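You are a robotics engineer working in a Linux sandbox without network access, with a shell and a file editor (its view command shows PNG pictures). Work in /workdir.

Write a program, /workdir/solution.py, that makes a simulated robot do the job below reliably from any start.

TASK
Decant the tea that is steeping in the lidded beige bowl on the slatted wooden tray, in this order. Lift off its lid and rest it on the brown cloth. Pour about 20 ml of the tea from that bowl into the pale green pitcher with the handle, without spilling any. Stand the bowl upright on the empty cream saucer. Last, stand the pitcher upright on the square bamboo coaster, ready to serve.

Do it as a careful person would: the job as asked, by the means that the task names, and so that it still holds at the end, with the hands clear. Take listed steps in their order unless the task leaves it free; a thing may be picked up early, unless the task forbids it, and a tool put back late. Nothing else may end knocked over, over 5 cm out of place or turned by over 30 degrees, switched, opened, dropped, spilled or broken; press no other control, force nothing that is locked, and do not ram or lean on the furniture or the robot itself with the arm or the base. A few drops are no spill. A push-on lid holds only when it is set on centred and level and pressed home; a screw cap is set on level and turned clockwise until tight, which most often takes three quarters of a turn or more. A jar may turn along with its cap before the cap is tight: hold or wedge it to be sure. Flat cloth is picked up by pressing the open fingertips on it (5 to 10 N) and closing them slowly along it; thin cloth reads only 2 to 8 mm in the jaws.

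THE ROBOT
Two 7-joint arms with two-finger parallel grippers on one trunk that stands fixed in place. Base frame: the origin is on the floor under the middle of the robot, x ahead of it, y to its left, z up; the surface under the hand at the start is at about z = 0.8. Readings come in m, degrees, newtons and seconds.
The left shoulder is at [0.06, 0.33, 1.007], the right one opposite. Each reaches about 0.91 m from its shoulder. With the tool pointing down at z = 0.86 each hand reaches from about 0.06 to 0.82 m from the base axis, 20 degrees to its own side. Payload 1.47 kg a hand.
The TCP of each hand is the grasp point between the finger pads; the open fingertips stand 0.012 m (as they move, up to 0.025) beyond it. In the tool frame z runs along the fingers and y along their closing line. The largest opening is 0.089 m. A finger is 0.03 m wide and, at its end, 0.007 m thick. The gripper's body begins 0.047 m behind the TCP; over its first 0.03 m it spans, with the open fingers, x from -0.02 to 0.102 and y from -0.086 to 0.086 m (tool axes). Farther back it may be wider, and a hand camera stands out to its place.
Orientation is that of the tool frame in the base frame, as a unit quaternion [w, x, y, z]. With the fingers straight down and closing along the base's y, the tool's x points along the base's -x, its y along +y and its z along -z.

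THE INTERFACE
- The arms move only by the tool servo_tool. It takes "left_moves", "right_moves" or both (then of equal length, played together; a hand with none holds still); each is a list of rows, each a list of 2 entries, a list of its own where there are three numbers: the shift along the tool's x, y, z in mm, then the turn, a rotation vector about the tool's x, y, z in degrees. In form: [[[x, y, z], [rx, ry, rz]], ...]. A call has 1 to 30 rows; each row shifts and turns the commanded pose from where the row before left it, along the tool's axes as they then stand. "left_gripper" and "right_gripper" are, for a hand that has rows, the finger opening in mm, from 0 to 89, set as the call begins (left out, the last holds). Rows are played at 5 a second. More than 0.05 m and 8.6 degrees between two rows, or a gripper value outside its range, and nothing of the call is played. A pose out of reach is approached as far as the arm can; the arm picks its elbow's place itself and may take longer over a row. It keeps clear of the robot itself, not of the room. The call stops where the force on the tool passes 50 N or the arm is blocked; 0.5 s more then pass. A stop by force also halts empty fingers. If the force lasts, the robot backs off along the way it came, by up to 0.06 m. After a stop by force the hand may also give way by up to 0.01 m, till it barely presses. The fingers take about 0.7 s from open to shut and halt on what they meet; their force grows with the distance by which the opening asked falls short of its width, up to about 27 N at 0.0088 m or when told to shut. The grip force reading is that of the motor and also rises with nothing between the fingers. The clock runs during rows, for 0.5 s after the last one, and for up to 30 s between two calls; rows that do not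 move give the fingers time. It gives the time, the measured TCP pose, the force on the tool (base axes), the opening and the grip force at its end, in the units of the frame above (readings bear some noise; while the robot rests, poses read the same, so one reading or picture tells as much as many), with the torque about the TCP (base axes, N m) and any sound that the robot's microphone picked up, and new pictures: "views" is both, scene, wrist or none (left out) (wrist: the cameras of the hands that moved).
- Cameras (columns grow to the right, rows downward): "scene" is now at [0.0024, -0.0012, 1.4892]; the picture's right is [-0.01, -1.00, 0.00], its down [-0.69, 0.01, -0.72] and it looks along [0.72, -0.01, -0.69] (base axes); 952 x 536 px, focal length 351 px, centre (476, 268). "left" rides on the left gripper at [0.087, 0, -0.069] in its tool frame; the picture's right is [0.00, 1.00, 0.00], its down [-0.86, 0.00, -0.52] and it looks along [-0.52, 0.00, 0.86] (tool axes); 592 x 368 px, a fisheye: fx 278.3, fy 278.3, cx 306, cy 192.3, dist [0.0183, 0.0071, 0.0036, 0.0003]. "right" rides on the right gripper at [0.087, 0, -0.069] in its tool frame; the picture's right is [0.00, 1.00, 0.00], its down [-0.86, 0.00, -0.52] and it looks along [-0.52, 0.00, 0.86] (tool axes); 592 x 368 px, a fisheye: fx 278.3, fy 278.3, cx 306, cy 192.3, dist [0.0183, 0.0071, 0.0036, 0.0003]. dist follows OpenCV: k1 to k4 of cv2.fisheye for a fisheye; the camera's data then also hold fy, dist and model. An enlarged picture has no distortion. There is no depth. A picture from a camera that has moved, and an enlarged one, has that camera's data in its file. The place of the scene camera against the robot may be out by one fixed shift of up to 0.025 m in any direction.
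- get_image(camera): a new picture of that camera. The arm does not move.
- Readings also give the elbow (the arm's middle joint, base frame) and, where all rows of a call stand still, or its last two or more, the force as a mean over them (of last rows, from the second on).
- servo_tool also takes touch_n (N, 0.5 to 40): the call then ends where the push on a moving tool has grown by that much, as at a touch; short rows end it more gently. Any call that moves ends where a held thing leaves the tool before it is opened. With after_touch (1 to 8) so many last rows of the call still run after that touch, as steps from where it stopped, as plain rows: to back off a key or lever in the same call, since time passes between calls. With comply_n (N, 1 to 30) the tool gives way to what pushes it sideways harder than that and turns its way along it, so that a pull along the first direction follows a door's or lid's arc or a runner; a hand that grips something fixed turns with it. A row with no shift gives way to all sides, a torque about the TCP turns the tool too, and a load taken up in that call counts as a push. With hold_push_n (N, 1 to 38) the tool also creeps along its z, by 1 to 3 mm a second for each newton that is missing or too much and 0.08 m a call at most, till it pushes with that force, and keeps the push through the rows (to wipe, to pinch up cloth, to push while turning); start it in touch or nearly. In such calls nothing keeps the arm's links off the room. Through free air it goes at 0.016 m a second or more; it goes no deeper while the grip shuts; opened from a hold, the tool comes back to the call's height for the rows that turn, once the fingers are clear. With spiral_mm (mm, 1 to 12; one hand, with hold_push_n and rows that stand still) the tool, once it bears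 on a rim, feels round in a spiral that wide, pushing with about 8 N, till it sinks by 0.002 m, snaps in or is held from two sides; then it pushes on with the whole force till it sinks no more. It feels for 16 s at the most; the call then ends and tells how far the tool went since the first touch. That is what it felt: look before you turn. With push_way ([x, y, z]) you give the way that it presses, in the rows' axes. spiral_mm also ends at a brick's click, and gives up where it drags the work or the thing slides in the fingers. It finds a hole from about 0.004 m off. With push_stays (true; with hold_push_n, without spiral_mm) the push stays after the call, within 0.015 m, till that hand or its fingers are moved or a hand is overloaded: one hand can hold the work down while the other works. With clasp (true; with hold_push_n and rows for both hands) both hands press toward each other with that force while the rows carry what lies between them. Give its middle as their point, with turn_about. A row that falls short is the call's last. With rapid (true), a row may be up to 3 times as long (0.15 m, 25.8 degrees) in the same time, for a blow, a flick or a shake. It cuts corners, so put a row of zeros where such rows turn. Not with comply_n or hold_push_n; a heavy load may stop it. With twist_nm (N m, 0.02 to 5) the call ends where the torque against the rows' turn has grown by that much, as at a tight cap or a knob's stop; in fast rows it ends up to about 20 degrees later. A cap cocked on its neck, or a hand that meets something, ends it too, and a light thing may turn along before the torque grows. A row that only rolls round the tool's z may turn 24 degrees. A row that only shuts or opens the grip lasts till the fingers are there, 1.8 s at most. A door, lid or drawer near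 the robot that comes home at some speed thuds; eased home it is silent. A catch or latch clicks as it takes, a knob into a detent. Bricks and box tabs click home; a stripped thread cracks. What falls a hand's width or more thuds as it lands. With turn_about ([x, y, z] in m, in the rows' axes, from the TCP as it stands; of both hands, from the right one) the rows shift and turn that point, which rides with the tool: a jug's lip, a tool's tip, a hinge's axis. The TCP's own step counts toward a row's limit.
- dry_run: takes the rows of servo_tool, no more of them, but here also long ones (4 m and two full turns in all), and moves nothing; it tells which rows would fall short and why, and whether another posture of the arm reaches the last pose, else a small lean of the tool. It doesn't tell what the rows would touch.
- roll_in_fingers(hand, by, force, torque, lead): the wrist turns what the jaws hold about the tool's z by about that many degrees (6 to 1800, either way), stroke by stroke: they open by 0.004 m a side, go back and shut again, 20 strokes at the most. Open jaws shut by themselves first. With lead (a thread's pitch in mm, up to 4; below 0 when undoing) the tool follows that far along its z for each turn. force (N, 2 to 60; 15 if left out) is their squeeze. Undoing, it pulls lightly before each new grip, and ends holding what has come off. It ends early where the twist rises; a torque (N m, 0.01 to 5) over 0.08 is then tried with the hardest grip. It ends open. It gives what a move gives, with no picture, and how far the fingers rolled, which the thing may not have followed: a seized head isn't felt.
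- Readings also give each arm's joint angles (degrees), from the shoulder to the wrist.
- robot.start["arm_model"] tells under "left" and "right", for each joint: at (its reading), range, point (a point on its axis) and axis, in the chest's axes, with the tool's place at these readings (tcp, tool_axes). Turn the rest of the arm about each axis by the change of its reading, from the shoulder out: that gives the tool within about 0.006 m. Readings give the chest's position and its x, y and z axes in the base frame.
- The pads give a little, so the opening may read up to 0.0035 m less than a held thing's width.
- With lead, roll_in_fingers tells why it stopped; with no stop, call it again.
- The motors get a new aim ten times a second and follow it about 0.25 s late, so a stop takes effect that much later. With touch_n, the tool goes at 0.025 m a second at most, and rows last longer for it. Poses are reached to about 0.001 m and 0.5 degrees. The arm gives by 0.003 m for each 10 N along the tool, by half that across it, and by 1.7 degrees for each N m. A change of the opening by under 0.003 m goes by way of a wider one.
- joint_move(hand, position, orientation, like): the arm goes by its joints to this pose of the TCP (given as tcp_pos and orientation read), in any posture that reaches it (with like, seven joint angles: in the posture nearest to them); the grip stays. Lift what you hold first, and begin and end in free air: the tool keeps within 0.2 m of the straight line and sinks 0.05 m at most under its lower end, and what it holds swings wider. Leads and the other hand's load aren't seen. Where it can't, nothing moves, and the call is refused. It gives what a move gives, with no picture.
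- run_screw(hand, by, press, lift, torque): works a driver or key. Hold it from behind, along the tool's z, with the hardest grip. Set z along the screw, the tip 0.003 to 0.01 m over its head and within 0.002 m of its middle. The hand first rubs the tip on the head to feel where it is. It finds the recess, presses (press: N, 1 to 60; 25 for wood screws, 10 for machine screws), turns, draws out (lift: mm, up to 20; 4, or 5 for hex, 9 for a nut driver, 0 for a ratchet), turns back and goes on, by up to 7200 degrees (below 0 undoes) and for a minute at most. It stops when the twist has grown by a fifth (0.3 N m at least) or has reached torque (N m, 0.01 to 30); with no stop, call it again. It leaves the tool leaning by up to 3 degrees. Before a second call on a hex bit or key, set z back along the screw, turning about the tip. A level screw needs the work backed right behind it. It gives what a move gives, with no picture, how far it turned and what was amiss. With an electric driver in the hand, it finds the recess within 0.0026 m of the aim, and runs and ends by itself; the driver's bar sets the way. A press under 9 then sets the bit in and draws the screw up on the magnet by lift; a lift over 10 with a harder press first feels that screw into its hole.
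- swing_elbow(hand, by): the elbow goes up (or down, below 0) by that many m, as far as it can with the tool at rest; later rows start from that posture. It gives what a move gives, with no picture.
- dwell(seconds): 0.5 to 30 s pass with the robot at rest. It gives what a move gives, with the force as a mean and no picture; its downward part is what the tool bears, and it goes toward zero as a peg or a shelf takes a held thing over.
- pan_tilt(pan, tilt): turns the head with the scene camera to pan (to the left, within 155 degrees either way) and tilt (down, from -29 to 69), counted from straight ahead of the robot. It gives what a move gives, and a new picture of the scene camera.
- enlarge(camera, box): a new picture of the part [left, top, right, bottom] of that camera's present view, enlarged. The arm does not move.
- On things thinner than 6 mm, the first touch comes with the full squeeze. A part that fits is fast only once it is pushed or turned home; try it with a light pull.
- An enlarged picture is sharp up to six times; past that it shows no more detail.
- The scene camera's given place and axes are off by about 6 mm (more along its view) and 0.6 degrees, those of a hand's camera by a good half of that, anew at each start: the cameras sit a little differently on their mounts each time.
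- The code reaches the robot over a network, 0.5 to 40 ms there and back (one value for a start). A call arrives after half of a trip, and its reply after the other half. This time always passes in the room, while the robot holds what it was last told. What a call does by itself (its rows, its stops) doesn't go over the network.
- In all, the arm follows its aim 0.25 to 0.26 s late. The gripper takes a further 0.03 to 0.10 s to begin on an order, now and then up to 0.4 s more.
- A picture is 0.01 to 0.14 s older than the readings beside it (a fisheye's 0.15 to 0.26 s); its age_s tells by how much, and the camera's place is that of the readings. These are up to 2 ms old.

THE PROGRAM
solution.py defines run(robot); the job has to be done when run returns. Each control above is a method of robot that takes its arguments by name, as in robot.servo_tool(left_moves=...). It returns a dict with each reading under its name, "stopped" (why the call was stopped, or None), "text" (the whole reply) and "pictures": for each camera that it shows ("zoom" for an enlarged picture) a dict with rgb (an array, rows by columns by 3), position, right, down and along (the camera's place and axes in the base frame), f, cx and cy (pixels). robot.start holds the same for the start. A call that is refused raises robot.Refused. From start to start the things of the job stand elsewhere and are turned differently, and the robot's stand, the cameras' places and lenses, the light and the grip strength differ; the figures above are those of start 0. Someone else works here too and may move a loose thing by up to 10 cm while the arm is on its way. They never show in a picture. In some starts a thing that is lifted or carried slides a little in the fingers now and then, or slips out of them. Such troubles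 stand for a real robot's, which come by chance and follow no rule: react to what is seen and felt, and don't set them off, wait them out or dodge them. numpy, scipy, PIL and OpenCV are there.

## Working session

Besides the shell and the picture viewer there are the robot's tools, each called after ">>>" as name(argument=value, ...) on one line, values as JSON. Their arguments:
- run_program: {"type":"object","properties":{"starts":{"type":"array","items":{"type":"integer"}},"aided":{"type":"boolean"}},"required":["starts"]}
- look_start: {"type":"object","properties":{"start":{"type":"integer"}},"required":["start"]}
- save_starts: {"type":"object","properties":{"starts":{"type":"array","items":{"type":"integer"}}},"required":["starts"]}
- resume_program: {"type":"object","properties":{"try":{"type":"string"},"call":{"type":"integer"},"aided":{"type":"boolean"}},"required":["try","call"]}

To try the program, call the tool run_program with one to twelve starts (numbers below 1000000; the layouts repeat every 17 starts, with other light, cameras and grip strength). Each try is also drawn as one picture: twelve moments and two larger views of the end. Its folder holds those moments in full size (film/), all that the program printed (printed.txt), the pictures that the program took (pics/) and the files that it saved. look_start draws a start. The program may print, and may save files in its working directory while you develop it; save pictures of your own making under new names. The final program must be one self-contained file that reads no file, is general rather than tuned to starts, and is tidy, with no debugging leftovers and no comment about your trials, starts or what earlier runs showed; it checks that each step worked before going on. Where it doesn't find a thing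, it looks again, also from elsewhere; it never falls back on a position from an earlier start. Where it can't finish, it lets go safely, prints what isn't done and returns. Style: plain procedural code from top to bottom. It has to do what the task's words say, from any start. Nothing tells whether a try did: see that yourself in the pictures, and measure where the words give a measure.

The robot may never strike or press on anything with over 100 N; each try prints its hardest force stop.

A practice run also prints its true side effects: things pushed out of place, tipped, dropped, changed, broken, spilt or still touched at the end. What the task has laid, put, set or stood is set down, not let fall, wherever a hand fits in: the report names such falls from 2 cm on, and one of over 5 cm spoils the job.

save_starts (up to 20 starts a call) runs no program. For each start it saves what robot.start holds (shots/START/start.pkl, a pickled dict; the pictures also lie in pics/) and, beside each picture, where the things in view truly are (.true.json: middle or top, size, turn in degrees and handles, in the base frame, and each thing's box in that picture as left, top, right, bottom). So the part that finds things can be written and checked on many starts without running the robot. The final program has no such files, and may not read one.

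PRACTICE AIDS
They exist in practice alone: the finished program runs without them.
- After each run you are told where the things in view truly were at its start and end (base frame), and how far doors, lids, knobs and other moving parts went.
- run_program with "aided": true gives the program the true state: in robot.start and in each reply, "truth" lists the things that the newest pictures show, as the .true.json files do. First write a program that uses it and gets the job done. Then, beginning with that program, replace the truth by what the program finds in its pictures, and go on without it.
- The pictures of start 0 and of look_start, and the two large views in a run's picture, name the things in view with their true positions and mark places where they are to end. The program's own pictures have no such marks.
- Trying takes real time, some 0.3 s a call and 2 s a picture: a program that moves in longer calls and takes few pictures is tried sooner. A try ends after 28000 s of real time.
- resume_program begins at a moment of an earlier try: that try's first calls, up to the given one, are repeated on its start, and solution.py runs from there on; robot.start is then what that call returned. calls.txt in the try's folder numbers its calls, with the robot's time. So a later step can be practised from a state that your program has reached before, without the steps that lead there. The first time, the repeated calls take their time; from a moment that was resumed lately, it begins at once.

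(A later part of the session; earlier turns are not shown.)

View /workdir/runs/076_start316/film.png

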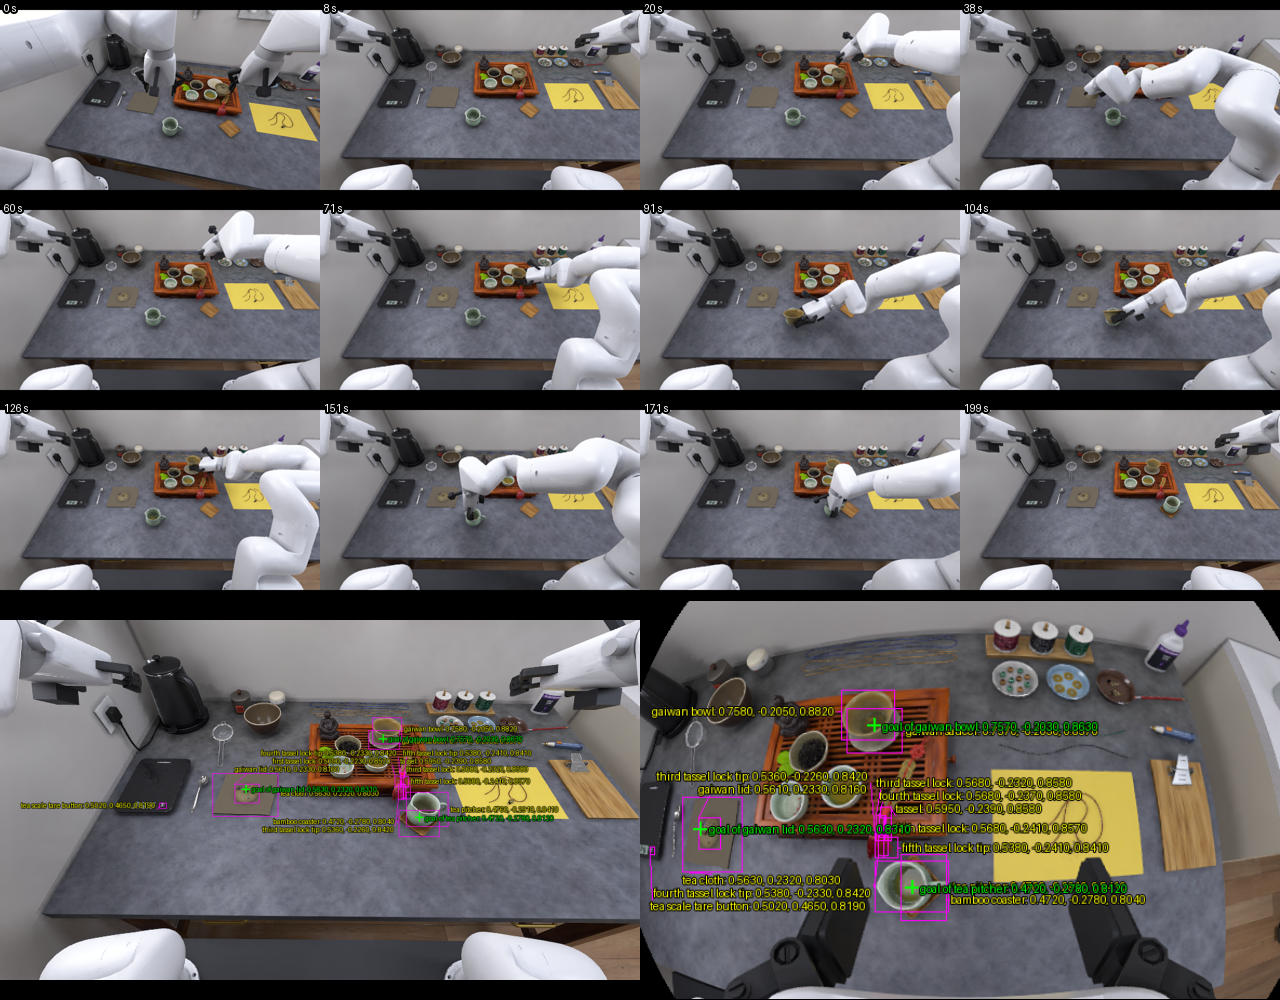

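>>> run_program(starts=[320,321,322,323,324,325,326,327,328,329])

```text
start 320: the program ran to its end; ended at 195 s after 106 calls; force stops 0; side effects: none; picture: runs/077_start320/film.png
truly, at the start (base frame, m): gaiwan lid middle [0.674, -0.226, 0.909], turned -90.0 degrees; tea cloth middle [0.563, 0.232, 0.803]; gaiwan bowl middle [0.674, -0.226, 0.878], turned -90.0 degrees; tea pitcher middle [0.379, -0.041, 0.837], turned -88.0 degrees; gaiwan saucer middle [0.756, -0.202, 0.857], turned -90.0 degrees; bamboo coaster middle [0.337, -0.251, 0.804], turned -55.0 degrees; tea cup middle [0.61, -0.055, 0.866], turned -90.0 degrees; green leaf middle [0.681, -0.023, 0.851], turned -90.0 degrees; green leaf middle [0.711, -0.014, 0.851], turned -90.0 degrees; tea leaf dish middle [0.707, -0.08, 0.864], turned -90.0 degrees; tea cup middle [0.635, -0.161, 0.866], turned -90.0 degrees; clay tea pet middle [0.784, -0.021, 0.895], turned -90.0 degrees; first tassel lock tip middle [0.535, -0.211, 0.841], turned to 1.1 degrees (shut -80.0, open 80.0); first tassel lock middle [0.569, -0.223, 0.857], turned to -0.1 degrees (shut -80.0, open 80.0); slatted tray grid middle [0.701, -0.147, 0.846], turned -90.0 degrees; second tassel lock middle [0.569, -0.227, 0.858], turned to -0.1 degrees (shut -80.0, open 80.0)
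truly, at the end (base frame, m): gaiwan lid middle [0.562, 0.236, 0.816], turned -52.0 degrees; tea cloth middle [0.563, 0.232, 0.803]; gaiwan bowl middle [0.761, -0.202, 0.882], turned -107.0 degrees; tea pitcher middle [0.34, -0.265, 0.841], turned -77.0 degrees; gaiwan saucer middle [0.759, -0.204, 0.857], turned -94.0 degrees; bamboo coaster middle [0.337, -0.251, 0.804], turned -55.0 degrees; fifth tassel lock middle [0.568, -0.241, 0.857], turned to -0.5 degrees (shut -80.0, open 80.0); fourth tassel lock middle [0.568, -0.237, 0.858], turned to -0.5 degrees (shut -80.0, open 80.0); third tassel lock middle [0.568, -0.232, 0.858], turned to -0.5 degrees (shut -80.0, open 80.0); second tassel lock middle [0.569, -0.227, 0.858], turned to -0.5 degrees (shut -80.0, open 80.0); tassel middle [0.595, -0.239, 0.858], turned to 0.3 degrees (shut -70.0, open 70.0); first tassel lock middle [0.569, -0.223, 0.857], turned to -0.5 degrees (shut -80.0, open 80.0); fifth tassel lock tip middle [0.538, -0.241, 0.841], turned to -0.0 degrees (shut -80.0, open 80.0); fourth tassel lock tip middle [0.538, -0.233, 0.842], turned to -0.0 degrees (shut -80.0, open 80.0); tea scale tare button middle [0.502, 0.465, 0.819], slid to -0.0 (shut 0.0, open 0.002); third tassel lock tip middle [0.536, -0.226, 0.842], turned to 0.2 degrees (shut -80.0, open 80.0)
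truly, parts that move: first tassel lock tip turns from -80 (shut) to 80 (open) degrees: 1.1 at the start, 1.1 to 1.3 on the way, 1.3 at the end; first tassel lock turns from -80 (shut) to 80 (open) degrees: -0.1 at the start, -0.5 to -0.1 on the way, -0.5 at the end; second tassel lock turns from -80 (shut) to 80 (open) degrees: -0.1 at the start, -0.5 to -0.1 on the way, -0.5 at the end; tea scale tare button slides from 0 (shut) to 2 (open) mm: -0 at the start, -0 to -0 on the way, -0 at the end; third tassel lock tip turns from -80 (shut) to 80 (open) degrees: 0.1 at the start, 0.1 to 0.2 on the way, 0.2 at the end; second tassel lock tip turns from -80 (shut) to 80 (open) degrees: 0.1 at the start, 0.1 to 0.2 on the way, 0.2 at the end; fourth tassel lock tip turns from -80 (shut) to 80 (open) degrees: 0 at the start, 0 to 0 on the way, -0 at the end; fifth tassel lock tip turns from -80 (shut) to 80 (open) degrees: 0 at the start, 0 to 0 on the way, -0 at the end
Poured 20 ml.
The tea is decanted and ready to serve.

start 321: the program ran to its end; ended at 193 s after 103 calls; force stops 0; side effects: none; picture: runs/077_start321/film.png
truly, at the start (base frame, m): gaiwan lid middle [0.674, -0.177, 0.909], turned -90.0 degrees; tea cloth middle [0.563, 0.282, 0.803]; gaiwan bowl middle [0.674, -0.177, 0.878], turned -90.0 degrees; tea pitcher middle [0.375, 0.056, 0.837], turned 8.0 degrees; gaiwan saucer middle [0.756, -0.153, 0.857], turned -90.0 degrees; bamboo coaster middle [0.272, -0.112, 0.804], turned -155.0 degrees; tea cup middle [0.61, -0.005, 0.866], turned -90.0 degrees; third tassel lock tip middle [0.536, -0.176, 0.842], turned to 0.1 degrees (shut -80.0, open 80.0); second tassel lock tip middle [0.537, -0.169, 0.843], turned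 to 0.1 degrees (shut -80.0, open 80.0); first tassel lock tip middle [0.535, -0.161, 0.841], turned to 1.1 degrees (shut -80.0, open 80.0); green leaf middle [0.681, 0.027, 0.851], turned -90.0 degrees; fourth tassel lock tip middle [0.538, -0.184, 0.842], turned to 0.0 degrees (shut -80.0, open 80.0); third tassel lock middle [0.568, -0.182, 0.858], turned to -0.1 degrees (shut -80.0, open 80.0); second tassel lock middle [0.569, -0.178, 0.858], turned to -0.1 degrees (shut -80.0, open 80.0); fifth tassel lock tip middle [0.538, -0.191, 0.84], turned to 0.0 degrees (shut -80.0, open 80.0); fifth tassel lock middle [0.568, -0.191, 0.857], turned to -0.1 degrees (shut -80.0, open 80.0)
truly, at the end (base frame, m): gaiwan lid middle [0.562, 0.284, 0.816], turned -53.0 degrees; tea cloth middle [0.563, 0.282, 0.803]; gaiwan bowl middle [0.758, -0.153, 0.882], turned -97.0 degrees; tea pitcher middle [0.283, -0.123, 0.841], turned -35.0 degrees; gaiwan saucer middle [0.757, -0.153, 0.857], turned -91.0 degrees; bamboo coaster middle [0.272, -0.112, 0.804], turned -155.0 degrees; fifth tassel lock middle [0.568, -0.191, 0.857], turned to -0.3 degrees (shut -80.0, open 80.0); fourth tassel lock middle [0.568, -0.187, 0.858], turned to -0.3 degrees (shut -80.0, open 80.0); third tassel lock middle [0.568, -0.182, 0.858], turned to -0.3 degrees (shut -80.0, open 80.0); tea scale tare button middle [0.502, 0.515, 0.819], slid to -0.0 (shut 0.0, open 0.002); second tassel lock middle [0.569, -0.178, 0.858], turned to -0.3 degrees (shut -80.0, open 80.0); tassel middle [0.595, -0.189, 0.858], turned to 0.2 degrees (shut -70.0, open 70.0); first tassel lock middle [0.569, -0.173, 0.857], turned to -0.3 degrees (shut -80.0, open 80.0); fifth tassel lock tip middle [0.538, -0.191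, 0.841], turned to -0.0 degrees (shut -80.0, open 80.0); fourth tassel lock tip middle [0.538, -0.184, 0.842], turned to -0.0 degrees (shut -80.0, open 80.0); tea spoon middle [0.56, 0.43, 0.807], turned -4.0 degrees
truly, parts that move: third tassel lock tip turns from -80 (shut) to 80 (open) degrees: 0.1 at the start, 0.1 to 0.2 on the way, 0.2 at the end; second tassel lock tip turns from -80 (shut) to 80 (open) degrees: 0.1 at the start, 0.1 to 0.2 on the way, 0.2 at the end; first tassel lock tip turns from -80 (shut) to 80 (open) degrees: 1.1 at the start, 1.1 to 1.3 on the way, 1.3 at the end; fourth tassel lock tip turns from -80 (shut) to 80 (open) degrees: 0 at the start, 0 to 0 on the way, -0 at the end; third tassel lock turns from -80 (shut) to 80 (open) degrees: -0.1 at the start, -0.3 to -0.1 on the way, -0.3 at the end; second tassel lock turns from -80 (shut) to 80 (open) degrees: -0.1 at the start, -0.3 to -0.1 on the way, -0.3 at the end; fifth tassel lock tip turns from -80 (shut) to 80 (open) degrees: 0 at the start, 0 to 0 on the way, -0 at the end; fifth tassel lock turns from -80 (shut) to 80 (open) degrees: -0.1 at the start, -0.3 to -0.1 on the way, -0.3 at the end
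Poured 19 ml.
The tea is decanted and ready to serve.

start 322: the program ran to its end; ended at 202 s after 107 calls; force stops 0; side effects: none; picture: runs/077_start322/film.png
truly, at the start (base frame, m): gaiwan lid middle [0.674, -0.177, 0.909], turned -90.0 degrees; tea cloth middle [0.563, 0.282, 0.803]; gaiwan bowl middle [0.674, -0.177, 0.878], turned -90.0 degrees; tea pitcher middle [0.356, 0.202, 0.837], turned -109.0 degrees; gaiwan saucer middle [0.756, -0.153, 0.857], turned -90.0 degrees; bamboo coaster middle [0.298, -0.08, 0.804], turned 23.0 degrees; filigree pendant middle [0.542, -0.526, 0.801], turned -52.0 degrees; yellow paper sheet middle [0.585, -0.52, 0.8]; burgundy satin cord middle [0.592, -0.528, 0.802]; knotting board middle [0.6, -0.795, 0.811], turned -90.0 degrees
truly, at the end (base frame, m): gaiwan lid middle [0.562, 0.284, 0.816], turned -53.0 degrees; tea cloth middle [0.563, 0.282, 0.803]; gaiwan bowl middle [0.758, -0.153, 0.882], turned -97.0 degrees; tea pitcher middle [0.306, -0.092, 0.841], turned -47.0 degrees; gaiwan saucer middle [0.758, -0.154, 0.857], turned -91.0 degrees; bamboo coaster middle [0.298, -0.08, 0.804], turned 23.0 degrees; fifth tassel lock middle [0.568, -0.191, 0.857], turned to -0.4 degrees (shut -80.0, open 80.0); fourth tassel lock middle [0.568, -0.187, 0.858], turned to -0.4 degrees (shut -80.0, open 80.0); third tassel lock middle [0.568, -0.182, 0.858], turned to -0.4 degrees (shut -80.0, open 80.0); tea scale tare button middle [0.502, 0.515, 0.819], slid to -0.0 (shut 0.0, open 0.002); second tassel lock middle [0.569, -0.178, 0.858], turned to -0.4 degrees (shut -80.0, open 80.0); tassel middle [0.595, -0.189, 0.858], turned to 0.2 degrees (shut -70.0, open 70.0); first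 tassel lock middle [0.569, -0.173, 0.857], turned to -0.4 degrees (shut -80.0, open 80.0); fifth tassel lock tip middle [0.538, -0.191, 0.841], turned to -0.0 degrees (shut -80.0, open 80.0); fourth tassel lock tip middle [0.538, -0.184, 0.842], turned to -0.0 degrees (shut -80.0, open 80.0); tea spoon middle [0.56, 0.43, 0.807], turned -4.0 degrees
truly, parts that move: tea scale tare button slides from 0 (shut) to 2 (open) mm: -0 at the start, -0 to -0 on the way, -0 at the end; fifth tassel lock turns from -80 (shut) to 80 (open) degrees: -0.1 at the start, -0.4 to -0.1 on the way, -0.4 at the end; fourth tassel lock turns from -80 (shut) to 80 (open) degrees: -0.1 at the start, -0.4 to -0.1 on the way, -0.4 at the end; third tassel lock turns from -80 (shut) to 80 (open) degrees: -0.1 at the start, -0.4 to -0.1 on the way, -0.4 at the end; second tassel lock turns from -80 (shut) to 80 (open) degrees: -0.1 at the start, -0.4 to -0.1 on the way, -0.4 at the end; tassel turns from -70 (shut) to 70 (open) degrees: 0 at the start, 0 to 0.2 on the way, 0.2 at the end; first tassel lock turns from -80 (shut) to 80 (open) degrees: -0.1 at the start, -0.4 to -0.1 on the way, -0.4 at the end; fifth tassel lock tip turns from -80 (shut) to 80 (open) degrees: 0 at the start, 0 to 0 on the way, -0 at the end
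Poured 22 ml.
The tea is decanted and ready to serve.

start 323: the program ran to its end; ended at 194 s after 106 calls; force stops 0; side effects: none; picture: runs/077_start323/film.png
truly, at the start (base frame, m): gaiwan lid middle [0.674, -0.177, 0.909], turned -90.0 degrees; tea cloth middle [0.563, 0.282, 0.803]; gaiwan bowl middle [0.674, -0.177, 0.878], turned -90.0 degrees; tea pitcher middle [0.37, -0.004, 0.837], turned 112.0 degrees; gaiwan saucer middle [0.756, -0.153, 0.857], turned -90.0 degrees; bamboo coaster middle [0.407, -0.232, 0.804], turned 33.0 degrees; third tassel lock tip middle [0.536, -0.176, 0.842], turned to 0.1 degrees (shut -80.0, open 80.0); second tassel lock tip middle [0.537, -0.169, 0.843], turned to 0.1 degrees (shut -80.0, open 80.0); fourth tassel lock tip middle [0.538, -0.184, 0.842], turned to 0.0 degrees (shut -80.0, open 80.0); fifth tassel lock tip middle [0.538, -0.191, 0.84], turned to 0.0 degrees (shut -80.0, open 80.0); first tassel lock tip middle [0.535, -0.161, 0.841], turned to 1.1 degrees (shut -80.0, open 80.0); fourth tassel lock middle [0.568, -0.187, 0.858], turned to -0.1 degrees (shut -80.0, open 80.0); third tassel lock middle [0.568, -0.182, 0.858], turned to -0.1 degrees (shut -80.0, open 80.0); fifth tassel lock middle [0.568, -0.191, 0.857], turned to -0.1 degrees (shut -80.0, open 80.0); second tassel lock middle [0.569, -0.178, 0.858], turned to -0.1 degrees (shut -80.0, open 80.0); first tassel lock middle [0.569, -0.173, 0.857], turned to -0.1 degrees (shut -80.0, open 80.0)
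truly, at the end (base frame, m): gaiwan lid middle [0.562, 0.283, 0.816], turned -52.0 degrees; tea cloth middle [0.563, 0.282, 0.803]; gaiwan bowl middle [0.756, -0.152, 0.882], turned -96.0 degrees; tea pitcher middle [0.402, -0.218, 0.841], turned 104.0 degrees; gaiwan saucer middle [0.755, -0.152, 0.857], turned -90.0 degrees; bamboo coaster middle [0.407, -0.232, 0.804], turned 33.0 degrees; fifth tassel lock middle [0.568, -0.191, 0.857], turned to -0.4 degrees (shut -80.0, open 80.0); fourth tassel lock middle [0.568, -0.187, 0.858], turned to -0.4 degrees (shut -80.0, open 80.0); third tassel lock middle [0.568, -0.182, 0.858], turned to -0.4 degrees (shut -80.0, open 80.0); tea scale tare button middle [0.502, 0.515, 0.819], slid to -0.0 (shut 0.0, open 0.002); second tassel lock middle [0.569, -0.178, 0.858], turned to -0.4 degrees (shut -80.0, open 80.0); tassel middle [0.595, -0.189, 0.858], turned to 0.2 degrees (shut -70.0, open 70.0); first tassel lock middle [0.569, -0.173, 0.857], turned to -0.3 degrees (shut -80.0, open 80.0); fifth tassel lock tip middle [0.538, -0.191, 0.841], turned to -0.0 degrees (shut -80.0, open 80.0); fourth tassel lock tip middle [0.538, -0.184, 0.842], turned to -0.1 degrees (shut -80.0, open 80.0); tea spoon middle [0.56, 0.43, 0.807], turned -4.0 degrees
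truly, parts that move: third tassel lock tip turns from -80 (shut) to 80 (open) degrees: 0.1 at the start, 0.1 to 0.3 on the way, 0.3 at the end; second tassel lock tip turns from -80 (shut) to 80 (open) degrees: 0.1 at the start, 0.1 to 0.3 on the way, 0.3 at the end; fourth tassel lock tip turns from -80 (shut) to 80 (open) degrees: 0 at the start, -0.1 to 0 on the way, -0.1 at the end; fifth tassel lock tip turns from -80 (shut) to 80 (open) degrees: 0 at the start, 0 to 0 on the way, -0 at the end; first tassel lock tip turns from -80 (shut) to 80 (open) degrees: 1.1 at the start, 1.1 to 1.4 on the way, 1.4 at the end; fourth tassel lock turns from -80 (shut) to 80 (open) degrees: -0.1 at the start, -0.4 to -0.1 on the way, -0.4 at the end; third tassel lock turns from -80 (shut) to 80 (open) degrees: -0.1 at the start, -0.4 to -0.1 on the way, -0.4 at the end; fifth tassel lock turns from -80 (shut) to 80 (open) degrees: -0.1 at the start, -0.4 to -0.1 on the way, -0.4 at the end
Poured 21 ml.
The tea is decanted and ready to serve.

start 324: the program ran to its end; ended at 202 s after 109 calls; force stops 0; side effects: none; picture: runs/077_start324/film.png
truly, at the start (base frame, m): gaiwan lid middle [0.674, -0.177, 0.909], turned -90.0 degrees; tea cloth middle [0.563, 0.282, 0.803]; gaiwan bowl middle [0.674, -0.177, 0.878], turned -90.0 degrees; tea pitcher middle [0.406, 0.113, 0.837], turned 78.0 degrees; gaiwan saucer middle [0.768, -0.155, 0.857], turned -11.0 degrees; bamboo coaster middle [0.235, -0.218, 0.804], turned 5.0 degrees; third tassel lock tip middle [0.536, -0.176, 0.842], turned to 0.1 degrees (shut -80.0, open 80.0); second tassel lock tip middle [0.537, -0.169, 0.843], turned to 0.1 degrees (shut -80.0, open 80.0);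 fourth tassel lock tip middle [0.538, -0.184, 0.842], turned to 0.0 degrees (shut -80.0, open 80.0); fifth tassel lock tip middle [0.538, -0.191, 0.84], turned to 0.0 degrees (shut -80.0, open 80.0); first tassel lock tip middle [0.535, -0.161, 0.841], turned to 1.1 degrees (shut -80.0, open 80.0); third tassel lock middle [0.568, -0.182, 0.858], turned to -0.1 degrees (shut -80.0, open 80.0); fifth tassel lock middle [0.568, -0.191, 0.857], turned to -0.1 degrees (shut -80.0, open 80.0); first tassel lock middle [0.569, -0.173, 0.857], turned to -0.1 degrees (shut -80.0, open 80.0); tea cup middle [0.61, -0.005, 0.866], turned -90.0 degrees; tassel middle [0.595, -0.189, 0.858], turned to 0.0 degrees (shut -70.0, open 70.0)
truly, at the end (base frame, m): gaiwan lid middle [0.562, 0.286, 0.816], turned -53.0 degrees; tea cloth middle [0.563, 0.282, 0.803]; gaiwan bowl middle [0.769, -0.153, 0.882], turned -99.0 degrees; tea pitcher middle [0.229, -0.204, 0.841], turned 121.0 degrees; gaiwan saucer middle [0.768, -0.155, 0.857], turned -11.0 degrees; bamboo coaster middle [0.235, -0.218, 0.804], turned 5.0 degrees; fifth tassel lock middle [0.568, -0.191, 0.857], turned to -0.3 degrees (shut -80.0, open 80.0); fourth tassel lock middle [0.568, -0.187, 0.858], turned to -0.4 degrees (shut -80.0, open 80.0); third tassel lock middle [0.568, -0.182, 0.858], turned to -0.3 degrees (shut -80.0, open 80.0); tea scale tare button middle [0.502, 0.515, 0.819], slid to -0.0 (shut 0.0, open 0.002); second tassel lock middle [0.569, -0.178, 0.858], turned to -0.3 degrees (shut -80.0, open 80.0); tassel middle [0.595, -0.189, 0.858], turned to 0.2 degrees (shut -70.0, open 70.0); first tassel lock middle [0.569, -0.173, 0.857], turned to -0.3 degrees (shut -80.0, open 80.0); fifth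 tassel lock tip middle [0.538, -0.191, 0.841], turned to -0.0 degrees (shut -80.0, open 80.0); fourth tassel lock tip middle [0.538, -0.184, 0.842], turned to -0.0 degrees (shut -80.0, open 80.0); tea spoon middle [0.56, 0.43, 0.807], turned -4.0 degrees
truly, parts that move: third tassel lock tip turns from -80 (shut) to 80 (open) degrees: 0.1 at the start, 0.1 to 0.3 on the way, 0.3 at the end; second tassel lock tip turns from -80 (shut) to 80 (open) degrees: 0.1 at the start, 0.1 to 0.2 on the way, 0.2 at the end; fourth tassel lock tip turns from -80 (shut) to 80 (open) degrees: 0 at the start, 0 to 0 on the way, -0 at the end; fifth tassel lock tip turns from -80 (shut) to 80 (open) degrees: 0 at the start, 0 to 0 on the way, -0 at the end; first tassel lock tip turns from -80 (shut) to 80 (open) degrees: 1.1 at the start, 1.1 to 1.4 on the way, 1.4 at the end; third tassel lock turns from -80 (shut) to 80 (open) degrees: -0.1 at the start, -0.3 to -0.1 on the way, -0.3 at the end; fifth tassel lock turns from -80 (shut) to 80 (open) degrees: -0.1 at the start, -0.3 to -0.1 on the way, -0.3 at the end; first tassel lock turns from -80 (shut) to 80 (open) degrees: -0.1 at the start, -0.3 to -0.1 on the way, -0.3 at the end
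Poured 20 ml.
The tea is decanted and ready to serve.

start 325: the program ran to its end; ended at 195 s after 104 calls; force stops 0; side effects: none; picture: runs/077_start325/film.png
truly, at the start (base frame, m): gaiwan lid middle [0.674, -0.177, 0.909], turned -90.0 degrees; tea cloth middle [0.563, 0.282, 0.803]; gaiwan bowl middle [0.674, -0.177, 0.878], turned -90.0 degrees; tea pitcher middle [0.258, 0.004, 0.837], turned 138.0 degrees; gaiwan saucer middle [0.756, -0.153, 0.857], turned -90.0 degrees; bamboo coaster middle [0.442, -0.126, 0.804], turned 131.0 degrees; tea cup middle [0.61, -0.005, 0.866], turned -90.0 degrees; third tassel lock tip middle [0.536, -0.176, 0.842], turned to 0.1 degrees (shut -80.0, open 80.0); second tassel lock tip middle [0.537, -0.169, 0.843], turned to 0.1 degrees (shut -80.0, open 80.0); first tassel lock tip middle [0.535, -0.161, 0.841], turned to 1.1 degrees (shut -80.0, open 80.0); fourth tassel lock tip middle [0.538, -0.184, 0.842], turned to 0.0 degrees (shut -80.0, open 80.0); third tassel lock middle [0.568, -0.182, 0.858], turned to -0.1 degrees (shut -80.0, open 80.0); fourth tassel lock middle [0.568, -0.187, 0.858], turned to -0.1 degrees (shut -80.0, open 80.0); second tassel lock middle [0.569, -0.178, 0.858], turned to -0.1 degrees (shut -80.0, open 80.0); fifth tassel lock tip middle [0.538, -0.191, 0.84], turned to 0.0 degrees (shut -80.0, open 80.0); fifth tassel lock middle [0.568, -0.191, 0.857], turned to -0.1 degrees (shut -80.0, open 80.0)
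truly, at the end (base frame, m): gaiwan lid middle [0.566, 0.282, 0.816], turned -54.0 degrees; tea cloth middle [0.563, 0.282, 0.803]; gaiwan bowl middle [0.758, -0.15, 0.882], turned -97.0 degrees; tea pitcher middle [0.432, -0.114, 0.841], turned 129.0 degrees; gaiwan saucer middle [0.757, -0.153, 0.857], turned -90.0 degrees; bamboo coaster middle [0.442, -0.126, 0.804], turned 131.0 degrees; fifth tassel lock middle [0.568, -0.191, 0.857], turned to -0.4 degrees (shut -80.0, open 80.0); fourth tassel lock middle [0.568, -0.187, 0.858], turned to -0.5 degrees (shut -80.0, open 80.0); third tassel lock middle [0.568, -0.182, 0.858], turned to -0.5 degrees (shut -80.0, open 80.0); tea scale tare button middle [0.502, 0.515, 0.819], slid to -0.0 (shut 0.0, open 0.002); second tassel lock middle [0.569, -0.178, 0.858], turned to -0.4 degrees (shut -80.0, open 80.0); tassel middle [0.595, -0.189, 0.858], turned to 0.3 degrees (shut -70.0, open 70.0); first tassel lock middle [0.569, -0.173, 0.857], turned to -0.4 degrees (shut -80.0, open 80.0); fifth tassel lock tip middle [0.538, -0.191, 0.841], turned to -0.0 degrees (shut -80.0, open 80.0); fourth tassel lock tip middle [0.538, -0.184, 0.842], turned to -0.0 degrees (shut -80.0, open 80.0); tea spoon middle [0.56, 0.43, 0.807], turned -4.0 degrees
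truly, parts that move: third tassel lock tip turns from -80 (shut) to 80 (open) degrees: 0.1 at the start, 0.1 to 0.2 on the way, 0.2 at the end; second tassel lock tip turns from -80 (shut) to 80 (open) degrees: 0.1 at the start, 0.1 to 0.2 on the way, 0.2 at the end; first tassel lock tip turns from -80 (shut) to 80 (open) degrees: 1.1 at the start, 1.1 to 1.4 on the way, 1.4 at the end; fourth tassel lock tip turns from -80 (shut) to 80 (open) degrees: 0 at the start, 0 to 0 on the way, -0 at the end; third tassel lock turns from -80 (shut) to 80 (open) degrees: -0.1 at the start, -0.5 to -0.1 on the way, -0.5 at the end; fourth tassel lock turns from -80 (shut) to 80 (open) degrees: -0.1 at the start, -0.5 to -0.1 on the way, -0.5 at the end; second tassel lock turns from -80 (shut) to 80 (open) degrees: -0.1 at the start, -0.4 to -0.1 on the way, -0.4 at the end; fifth tassel lock tip turns from -80 (shut) to 80 (open) degrees: 0 at the start, 0 to 0 on the way, -0 at the end
Poured 20 ml.
The tea is decanted and ready to serve.

start 326: the program ran to its end; ended at 202 s after 107 calls; force stops 0; side effects: none; picture: runs/077_start326/film.png
truly, at the start (base frame, m): gaiwan lid middle [0.674, -0.177, 0.909], turned -90.0 degrees; tea cloth middle [0.563, 0.282, 0.803]; gaiwan bowl middle [0.674, -0.177, 0.878], turned -90.0 degrees; tea pitcher middle [0.404, 0.03, 0.837], turned -91.0 degrees; gaiwan saucer middle [0.756, -0.153, 0.857], turned -90.0 degrees; bamboo coaster middle [0.469, -0.311, 0.804], turned -2.0 degrees; tea cup middle [0.61, -0.005, 0.866], turned -90.0 degrees; third tassel lock tip middle [0.536, -0.176, 0.842], turned to 0.1 degrees (shut -80.0, open 80.0); second tassel lock tip middle [0.537, -0.169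, 0.843], turned to 0.1 degrees (shut -80.0, open 80.0); fourth tassel lock tip middle [0.538, -0.184, 0.842], turned to 0.0 degrees (shut -80.0, open 80.0); first tassel lock tip middle [0.535, -0.161, 0.841], turned to 1.1 degrees (shut -80.0, open 80.0); fifth tassel lock tip middle [0.538, -0.191, 0.84], turned to 0.0 degrees (shut -80.0, open 80.0); third tassel lock middle [0.568, -0.182, 0.858], turned to -0.1 degrees (shut -80.0, open 80.0); fifth tassel lock middle [0.568, -0.191, 0.857], turned to -0.1 degrees (shut -80.0, open 80.0); first tassel lock middle [0.569, -0.173, 0.857], turned to -0.1 degrees (shut -80.0, open 80.0); tassel middle [0.595, -0.189, 0.858], turned to 0.0 degrees (shut -70.0, open 70.0)
truly, at the end (base frame, m): gaiwan lid middle [0.564, 0.284, 0.816], turned -53.0 degrees; tea cloth middle [0.563, 0.282, 0.803]; gaiwan bowl middle [0.756, -0.152, 0.882], turned -97.0 degrees; tea pitcher middle [0.469, -0.325, 0.841], turned -91.0 degrees; gaiwan saucer middle [0.756, -0.153, 0.857], turned -90.0 degrees; bamboo coaster middle [0.469, -0.311, 0.804], turned -2.0 degrees; fifth tassel lock middle [0.568, -0.191, 0.857], turned to -0.4 degrees (shut -80.0, open 80.0); fourth tassel lock middle [0.568, -0.187, 0.858], turned to -0.5 degrees (shut -80.0, open 80.0); third tassel lock middle [0.568, -0.182, 0.858], turned to -0.5 degrees (shut -80.0, open 80.0); tea scale tare button middle [0.502, 0.515, 0.819], slid to -0.0 (shut 0.0, open 0.002); second tassel lock middle [0.569, -0.178, 0.858], turned to -0.4 degrees (shut -80.0, open 80.0); tassel middle [0.595, -0.189, 0.858], turned to 0.3 degrees (shut -70.0, open 70.0); first tassel lock middle [0.569, -0.173, 0.857], turned to -0.4 degrees (shut -80.0, open 80.0); fifth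 tassel lock tip middle [0.538, -0.191, 0.841], turned to -0.0 degrees (shut -80.0, open 80.0); fourth tassel lock tip middle [0.538, -0.184, 0.842], turned to -0.0 degrees (shut -80.0, open 80.0); tea spoon middle [0.56, 0.43, 0.807], turned -4.0 degrees
truly, parts that move: third tassel lock tip turns from -80 (shut) to 80 (open) degrees: 0.1 at the start, 0.1 to 0.2 on the way, 0.2 at the end; second tassel lock tip turns from -80 (shut) to 80 (open) degrees: 0.1 at the start, 0.1 to 0.2 on the way, 0.2 at the end; fourth tassel lock tip turns from -80 (shut) to 80 (open) degrees: 0 at the start, 0 to 0 on the way, -0 at the end; first tassel lock tip turns from -80 (shut) to 80 (open) degrees: 1.1 at the start, 1.1 to 1.3 on the way, 1.3 at the end; fifth tassel lock tip turns from -80 (shut) to 80 (open) degrees: 0 at the start, 0 to 0 on the way, -0 at the end; third tassel lock turns from -80 (shut) to 80 (open) degrees: -0.1 at the start, -0.5 to -0.1 on the way, -0.5 at the end; fifth tassel lock turns from -80 (shut) to 80 (open) degrees: -0.1 at the start, -0.4 to -0.1 on the way, -0.4 at the end; first tassel lock turns from -80 (shut) to 80 (open) degrees: -0.1 at the start, -0.4 to -0.1 on the way, -0.4 at the end
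Poured 19 ml.
The tea is decanted and ready to serve.

start 327: the program ran to its end; ended at 204 s after 109 calls; force stops 0; side effects: none; picture: runs/077_start327/film.png
truly, at the start (base frame, m): gaiwan lid middle [0.674, -0.227, 0.909], turned -90.0 degrees; tea cloth middle [0.563, 0.232, 0.803]; gaiwan bowl middle [0.674, -0.227, 0.878], turned -90.0 degrees; tea pitcher middle [0.291, 0.133, 0.837], turned -107.0 degrees; gaiwan saucer middle [0.756, -0.203, 0.857], turned -90.0 degrees; bamboo coaster middle [0.426, -0.178, 0.804], turned 30.0 degrees; first tassel lock tip middle [0.535, -0.211, 0.841], turned to 1.1 degrees (shut -80.0, open 80.0); second tassel lock tip middle [0.537, -0.219, 0.843], turned to 0.1 degrees (shut -80.0, open 80.0); third tassel lock tip middle [0.536, -0.226, 0.842], turned to 0.1 degrees (shut -80.0, open 80.0); fourth tassel lock tip middle [0.538, -0.234, 0.842], turned to 0.0 degrees (shut -80.0, open 80.0); third tassel lock middle [0.568, -0.232, 0.858], turned to -0.1 degrees (shut -80.0, open 80.0); fifth tassel lock tip middle [0.538, -0.241, 0.84], turned to 0.0 degrees (shut -80.0, open 80.0); second tassel lock middle [0.569, -0.228, 0.858], turned to -0.1 degrees (shut -80.0, open 80.0); first tassel lock middle [0.569, -0.223, 0.857], turned to -0.1 degrees (shut -80.0, open 80.0); fifth tassel lock middle [0.568, -0.241, 0.857], turned to -0.1 degrees (shut -80.0, open 80.0); tea cup middle [0.61, -0.055, 0.866], turned -90.0 degrees
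truly, at the end (base frame, m): gaiwan lid middle [0.563, 0.235, 0.816], turned -51.0 degrees; tea cloth middle [0.563, 0.232, 0.803]; gaiwan bowl middle [0.756, -0.203, 0.882], turned -101.0 degrees; tea pitcher middle [0.433, -0.19, 0.841], turned -69.0 degrees; gaiwan saucer middle [0.756, -0.203, 0.857], turned -89.0 degrees; bamboo coaster middle [0.426, -0.178, 0.804], turned 30.0 degrees; fifth tassel lock middle [0.568, -0.241, 0.857], turned to -0.5 degrees (shut -80.0, open 80.0); fourth tassel lock middle [0.568, -0.237, 0.858], turned to -0.5 degrees (shut -80.0, open 80.0); third tassel lock middle [0.568, -0.232, 0.858], turned to -0.5 degrees (shut -80.0, open 80.0); second tassel lock middle [0.569, -0.228, 0.858], turned to -0.5 degrees (shut -80.0, open 80.0); tassel middle [0.595, -0.239, 0.858], turned to 0.3 degrees (shut -70.0, open 70.0); first tassel lock middle [0.569, -0.223, 0.857], turned to -0.5 degrees (shut -80.0, open 80.0); fifth tassel lock tip middle [0.538, -0.241, 0.841], turned to -0.0 degrees (shut -80.0, open 80.0); fourth tassel lock tip middle [0.538, -0.234, 0.842], turned to -0.0 degrees (shut -80.0, open 80.0); tea scale tare button middle [0.502, 0.465, 0.819], slid to -0.0 (shut 0.0, open 0.002); third tassel lock tip middle [0.536, -0.226, 0.842], turned to 0.3 degrees (shut -80.0, open 80.0)
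truly, parts that move: first tassel lock tip turns from -80 (shut) to 80 (open) degrees: 1.1 at the start, 1.1 to 1.4 on the way, 1.4 at the end; second tassel lock tip turns from -80 (shut) to 80 (open) degrees: 0.1 at the start, 0.1 to 0.2 on the way, 0.2 at the end; third tassel lock tip turns from -80 (shut) to 80 (open) degrees: 0.1 at the start, 0.1 to 0.3 on the way, 0.3 at the end; fourth tassel lock tip turns from -80 (shut) to 80 (open) degrees: 0 at the start, 0 to 0 on the way, -0 at the end; third tassel lock turns from -80 (shut) to 80 (open) degrees: -0.1 at the start, -0.5 to -0.1 on the way, -0.5 at the end; fifth tassel lock tip turns from -80 (shut) to 80 (open) degrees: 0 at the start, 0 to 0 on the way, -0 at the end; second tassel lock turns from -80 (shut) to 80 (open) degrees: -0.1 at the start, -0.5 to -0.1 on the way, -0.5 at the end; first tassel lock turns from -80 (shut) to 80 (open) degrees: -0.1 at the start, -0.5 to -0.1 on the way, -0.5 at the end
Poured 22 ml.
The tea is decanted and ready to serve.

start 328: the program ran to its end; ended at 189 s after 105 calls; force stops 0; side effects: none; picture: runs/077_start328/film.png
truly, at the start (base frame, m): gaiwan lid middle [0.674, -0.176, 0.909], turned -90.0 degrees; tea cloth middle [0.563, 0.282, 0.803]; gaiwan bowl middle [0.674, -0.176, 0.878], turned -90.0 degrees; tea pitcher middle [0.458, -0.267, 0.837], turned 177.0 degrees; gaiwan saucer middle [0.756, -0.152, 0.857], turned -90.0 degrees; bamboo coaster middle [0.273, -0.329, 0.804], turned -156.0 degrees; tea cup middle [0.61, -0.005, 0.866], turned -90.0 degrees; third tassel lock tip middle [0.536, -0.176, 0.842], turned to 0.1 degrees (shut -80.0, open 80.0); fifth tassel lock tip middle [0.538, -0.191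, 0.84], turned to 0.0 degrees (shut -80.0, open 80.0); fourth tassel lock tip middle [0.539, -0.183, 0.842], turned to 0.0 degrees (shut -80.0, open 80.0); second tassel lock tip middle [0.537, -0.169, 0.843], turned to 0.1 degrees (shut -80.0, open 80.0); first tassel lock tip middle [0.535, -0.161, 0.841], turned to 1.1 degrees (shut -80.0, open 80.0); fourth tassel lock middle [0.568, -0.187, 0.858], turned to -0.1 degrees (shut -80.0, open 80.0); fifth tassel lock middle [0.568, -0.191, 0.857], turned to -0.1 degrees (shut -80.0, open 80.0); second tassel lock middle [0.569, -0.177, 0.858], turned to -0.1 degrees (shut -80.0, open 80.0); first tassel lock middle [0.569, -0.173, 0.857], turned to -0.1 degrees (shut -80.0, open 80.0)
truly, at the end (base frame, m): gaiwan lid middle [0.562, 0.287, 0.816], turned -53.0 degrees; tea cloth middle [0.563, 0.282, 0.803]; gaiwan bowl middle [0.755, -0.152, 0.882], turned -97.0 degrees; tea pitcher middle [0.273, -0.318, 0.841], turned 96.0 degrees; gaiwan saucer middle [0.756, -0.152, 0.857], turned -90.0 degrees; bamboo coaster middle [0.273, -0.329, 0.804], turned -156.0 degrees; fifth tassel lock middle [0.568, -0.191, 0.857], turned to -0.3 degrees (shut -80.0, open 80.0); fourth tassel lock middle [0.568, -0.187, 0.858], turned to -0.3 degrees (shut -80.0, open 80.0); third tassel lock middle [0.568, -0.182, 0.858], turned to -0.3 degrees (shut -80.0, open 80.0); tea scale tare button middle [0.502, 0.515, 0.819], slid to -0.0 (shut 0.0, open 0.002); second tassel lock middle [0.569, -0.177, 0.858], turned to -0.3 degrees (shut -80.0, open 80.0); tassel middle [0.595, -0.189, 0.858], turned to 0.1 degrees (shut -70.0, open 70.0); first tassel lock middle [0.569, -0.173, 0.857], turned to -0.3 degrees (shut -80.0, open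 80.0); fifth tassel lock tip middle [0.538, -0.191, 0.841], turned to -0.0 degrees (shut -80.0, open 80.0); fourth tassel lock tip middle [0.538, -0.183, 0.842], turned to -0.0 degrees (shut -80.0, open 80.0); tea spoon middle [0.56, 0.43, 0.807], turned -4.0 degrees
truly, parts that move: third tassel lock tip turns from -80 (shut) to 80 (open) degrees: 0.1 at the start, 0.1 to 0.2 on the way, 0.2 at the end; fifth tassel lock tip turns from -80 (shut) to 80 (open) degrees: 0 at the start, 0 to 0 on the way, -0 at the end; fourth tassel lock tip turns from -80 (shut) to 80 (open) degrees: 0 at the start, 0 to 0 on the way, -0 at the end; second tassel lock tip turns from -80 (shut) to 80 (open) degrees: 0.1 at the start, 0.1 to 0.2 on the way, 0.2 at the end; first tassel lock tip turns from -80 (shut) to 80 (open) degrees: 1.1 at the start, 1.1 to 1.3 on the way, 1.3 at the end; fourth tassel lock turns from -80 (shut) to 80 (open) degrees: -0.1 at the start, -0.3 to -0.1 on the way, -0.3 at the end; fifth tassel lock turns from -80 (shut) to 80 (open) degrees: -0.1 at the start, -0.3 to -0.1 on the way, -0.3 at the end; second tassel lock turns from -80 (shut) to 80 (open) degrees: -0.1 at the start, -0.3 to -0.1 on the way, -0.3 at the end
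Poured 22 ml.
The tea is decanted and ready to serve.

start 329: the program ran to its end; ended at 212 s after 119 calls; force stops 0; side effects: none; picture: runs/077_start329/film.png
truly, at the start (base frame, m): gaiwan lid middle [0.674, -0.077, 0.909], turned -90.0 degrees; tea cloth middle [0.563, 0.382, 0.803]; gaiwan bowl middle [0.674, -0.077, 0.878], turned -90.0 degrees; tea pitcher middle [0.267, -0.052, 0.837], turned -176.0 degrees; gaiwan saucer middle [0.78, -0.053, 0.857], turned -6.0 degrees; bamboo coaster middle [0.272, -0.198, 0.804], turned -58.0 degrees; tea cup middle [0.61, 0.095, 0.866], turned -90.0 degrees; fifth tassel lock tip middle [0.538, -0.091, 0.84], turned to 0.0 degrees (shut -80.0, open 80.0); fourth tassel lock tip middle [0.539, -0.084, 0.842], turned to 0.0 degrees (shut -80.0, open 80.0); third tassel lock tip middle [0.536, -0.076, 0.842], turned to 0.1 degrees (shut -80.0, open 80.0); fifth tassel lock middle [0.568, -0.091, 0.857], turned to -0.1 degrees (shut -80.0, open 80.0); fourth tassel lock middle [0.568, -0.087, 0.858], turned to -0.1 degrees (shut -80.0, open 80.0); third tassel lock middle [0.568, -0.082, 0.858], turned to -0.1 degrees (shut -80.0, open 80.0); second tassel lock tip middle [0.537, -0.069, 0.843], turned to 0.1 degrees (shut -80.0, open 80.0); first tassel lock tip middle [0.535, -0.061, 0.841], turned to 1.1 degrees (shut -80.0, open 80.0); first tassel lock middle [0.569, -0.073, 0.857], turned to -0.1 degrees (shut -80.0, open 80.0)
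truly, at the end (base frame, m): gaiwan lid middle [0.565, 0.384, 0.816], turned -83.0 degrees; tea cloth middle [0.563, 0.382, 0.803]; gaiwan bowl middle [0.782, -0.052, 0.882], turned -95.0 degrees; tea pitcher middle [0.263, -0.187, 0.841], turned 129.0 degrees; gaiwan saucer middle [0.781, -0.054, 0.857], turned -6.0 degrees; bamboo coaster middle [0.272, -0.198, 0.804], turned -58.0 degrees; filigree pendant middle [0.542, -0.426, 0.801], turned -52.0 degrees; yellow paper sheet middle [0.585, -0.42, 0.8]; burgundy satin cord middle [0.592, -0.428, 0.802]
truly, parts that move: fifth tassel lock tip turns from -80 (shut) to 80 (open) degrees: 0 at the start, -0.2 to 0 on the way, -0.2 at the end; fourth tassel lock tip turns from -80 (shut) to 80 (open) degrees: 0 at the start, -0.5 to 0 on the way, -0.5 at the end; third tassel lock tip turns from -80 (shut) to 80 (open) degrees: 0.1 at the start, 0.1 to 0.6 on the way, 0.6 at the end; fifth tassel lock turns from -80 (shut) to 80 (open) degrees: -0.1 at the start, -1.2 to -0.1 on the way, -1.2 at the end; fourth tassel lock turns from -80 (shut) to 80 (open) degrees: -0.1 at the start, -1.3 to -0.1 on the way, -1.3 at the end; third tassel lock turns from -80 (shut) to 80 (open) degrees: -0.1 at the start, -1.3 to -0.1 on the way, -1.3 at the end; second tassel lock tip turns from -80 (shut) to 80 (open) degrees: 0.1 at the start, 0.1 to 0.4 on the way, 0.4 at the end; first tassel lock tip turns from -80 (shut) to 80 (open) degrees: 1.1 at the start, 1.1 to 2.4 on the way, 2.4 at the end
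Poured 20 ml.
The tea is decanted and ready to serve.
```

```bash
cd /workdir; python - <<'EOF'
import glob,cv2,numpy as np
ims=[]
for d in sorted(glob.glob('runs/07[67]_start*')):
    f=sorted(glob.glob(d+'/pics/*.png')+glob.glob(d+'/pics/*.jpg'))[-1]
    im=cv2.imread(f)[60:280,190:420]; im=cv2.resize(im,None,fx=1.2,fy=1.2); cv2.putText(im,d[-3:],(4,16),0,0.6,(0,255,255),1); ims.append(im)
cv2.imwrite('dev/m.png',np.vstack([np.hstack(ims[i:i+5]) for i in range(0,20,5)]))
EOF
cmp solution.py dev/final_076.py && echo same
```

```text
same
```

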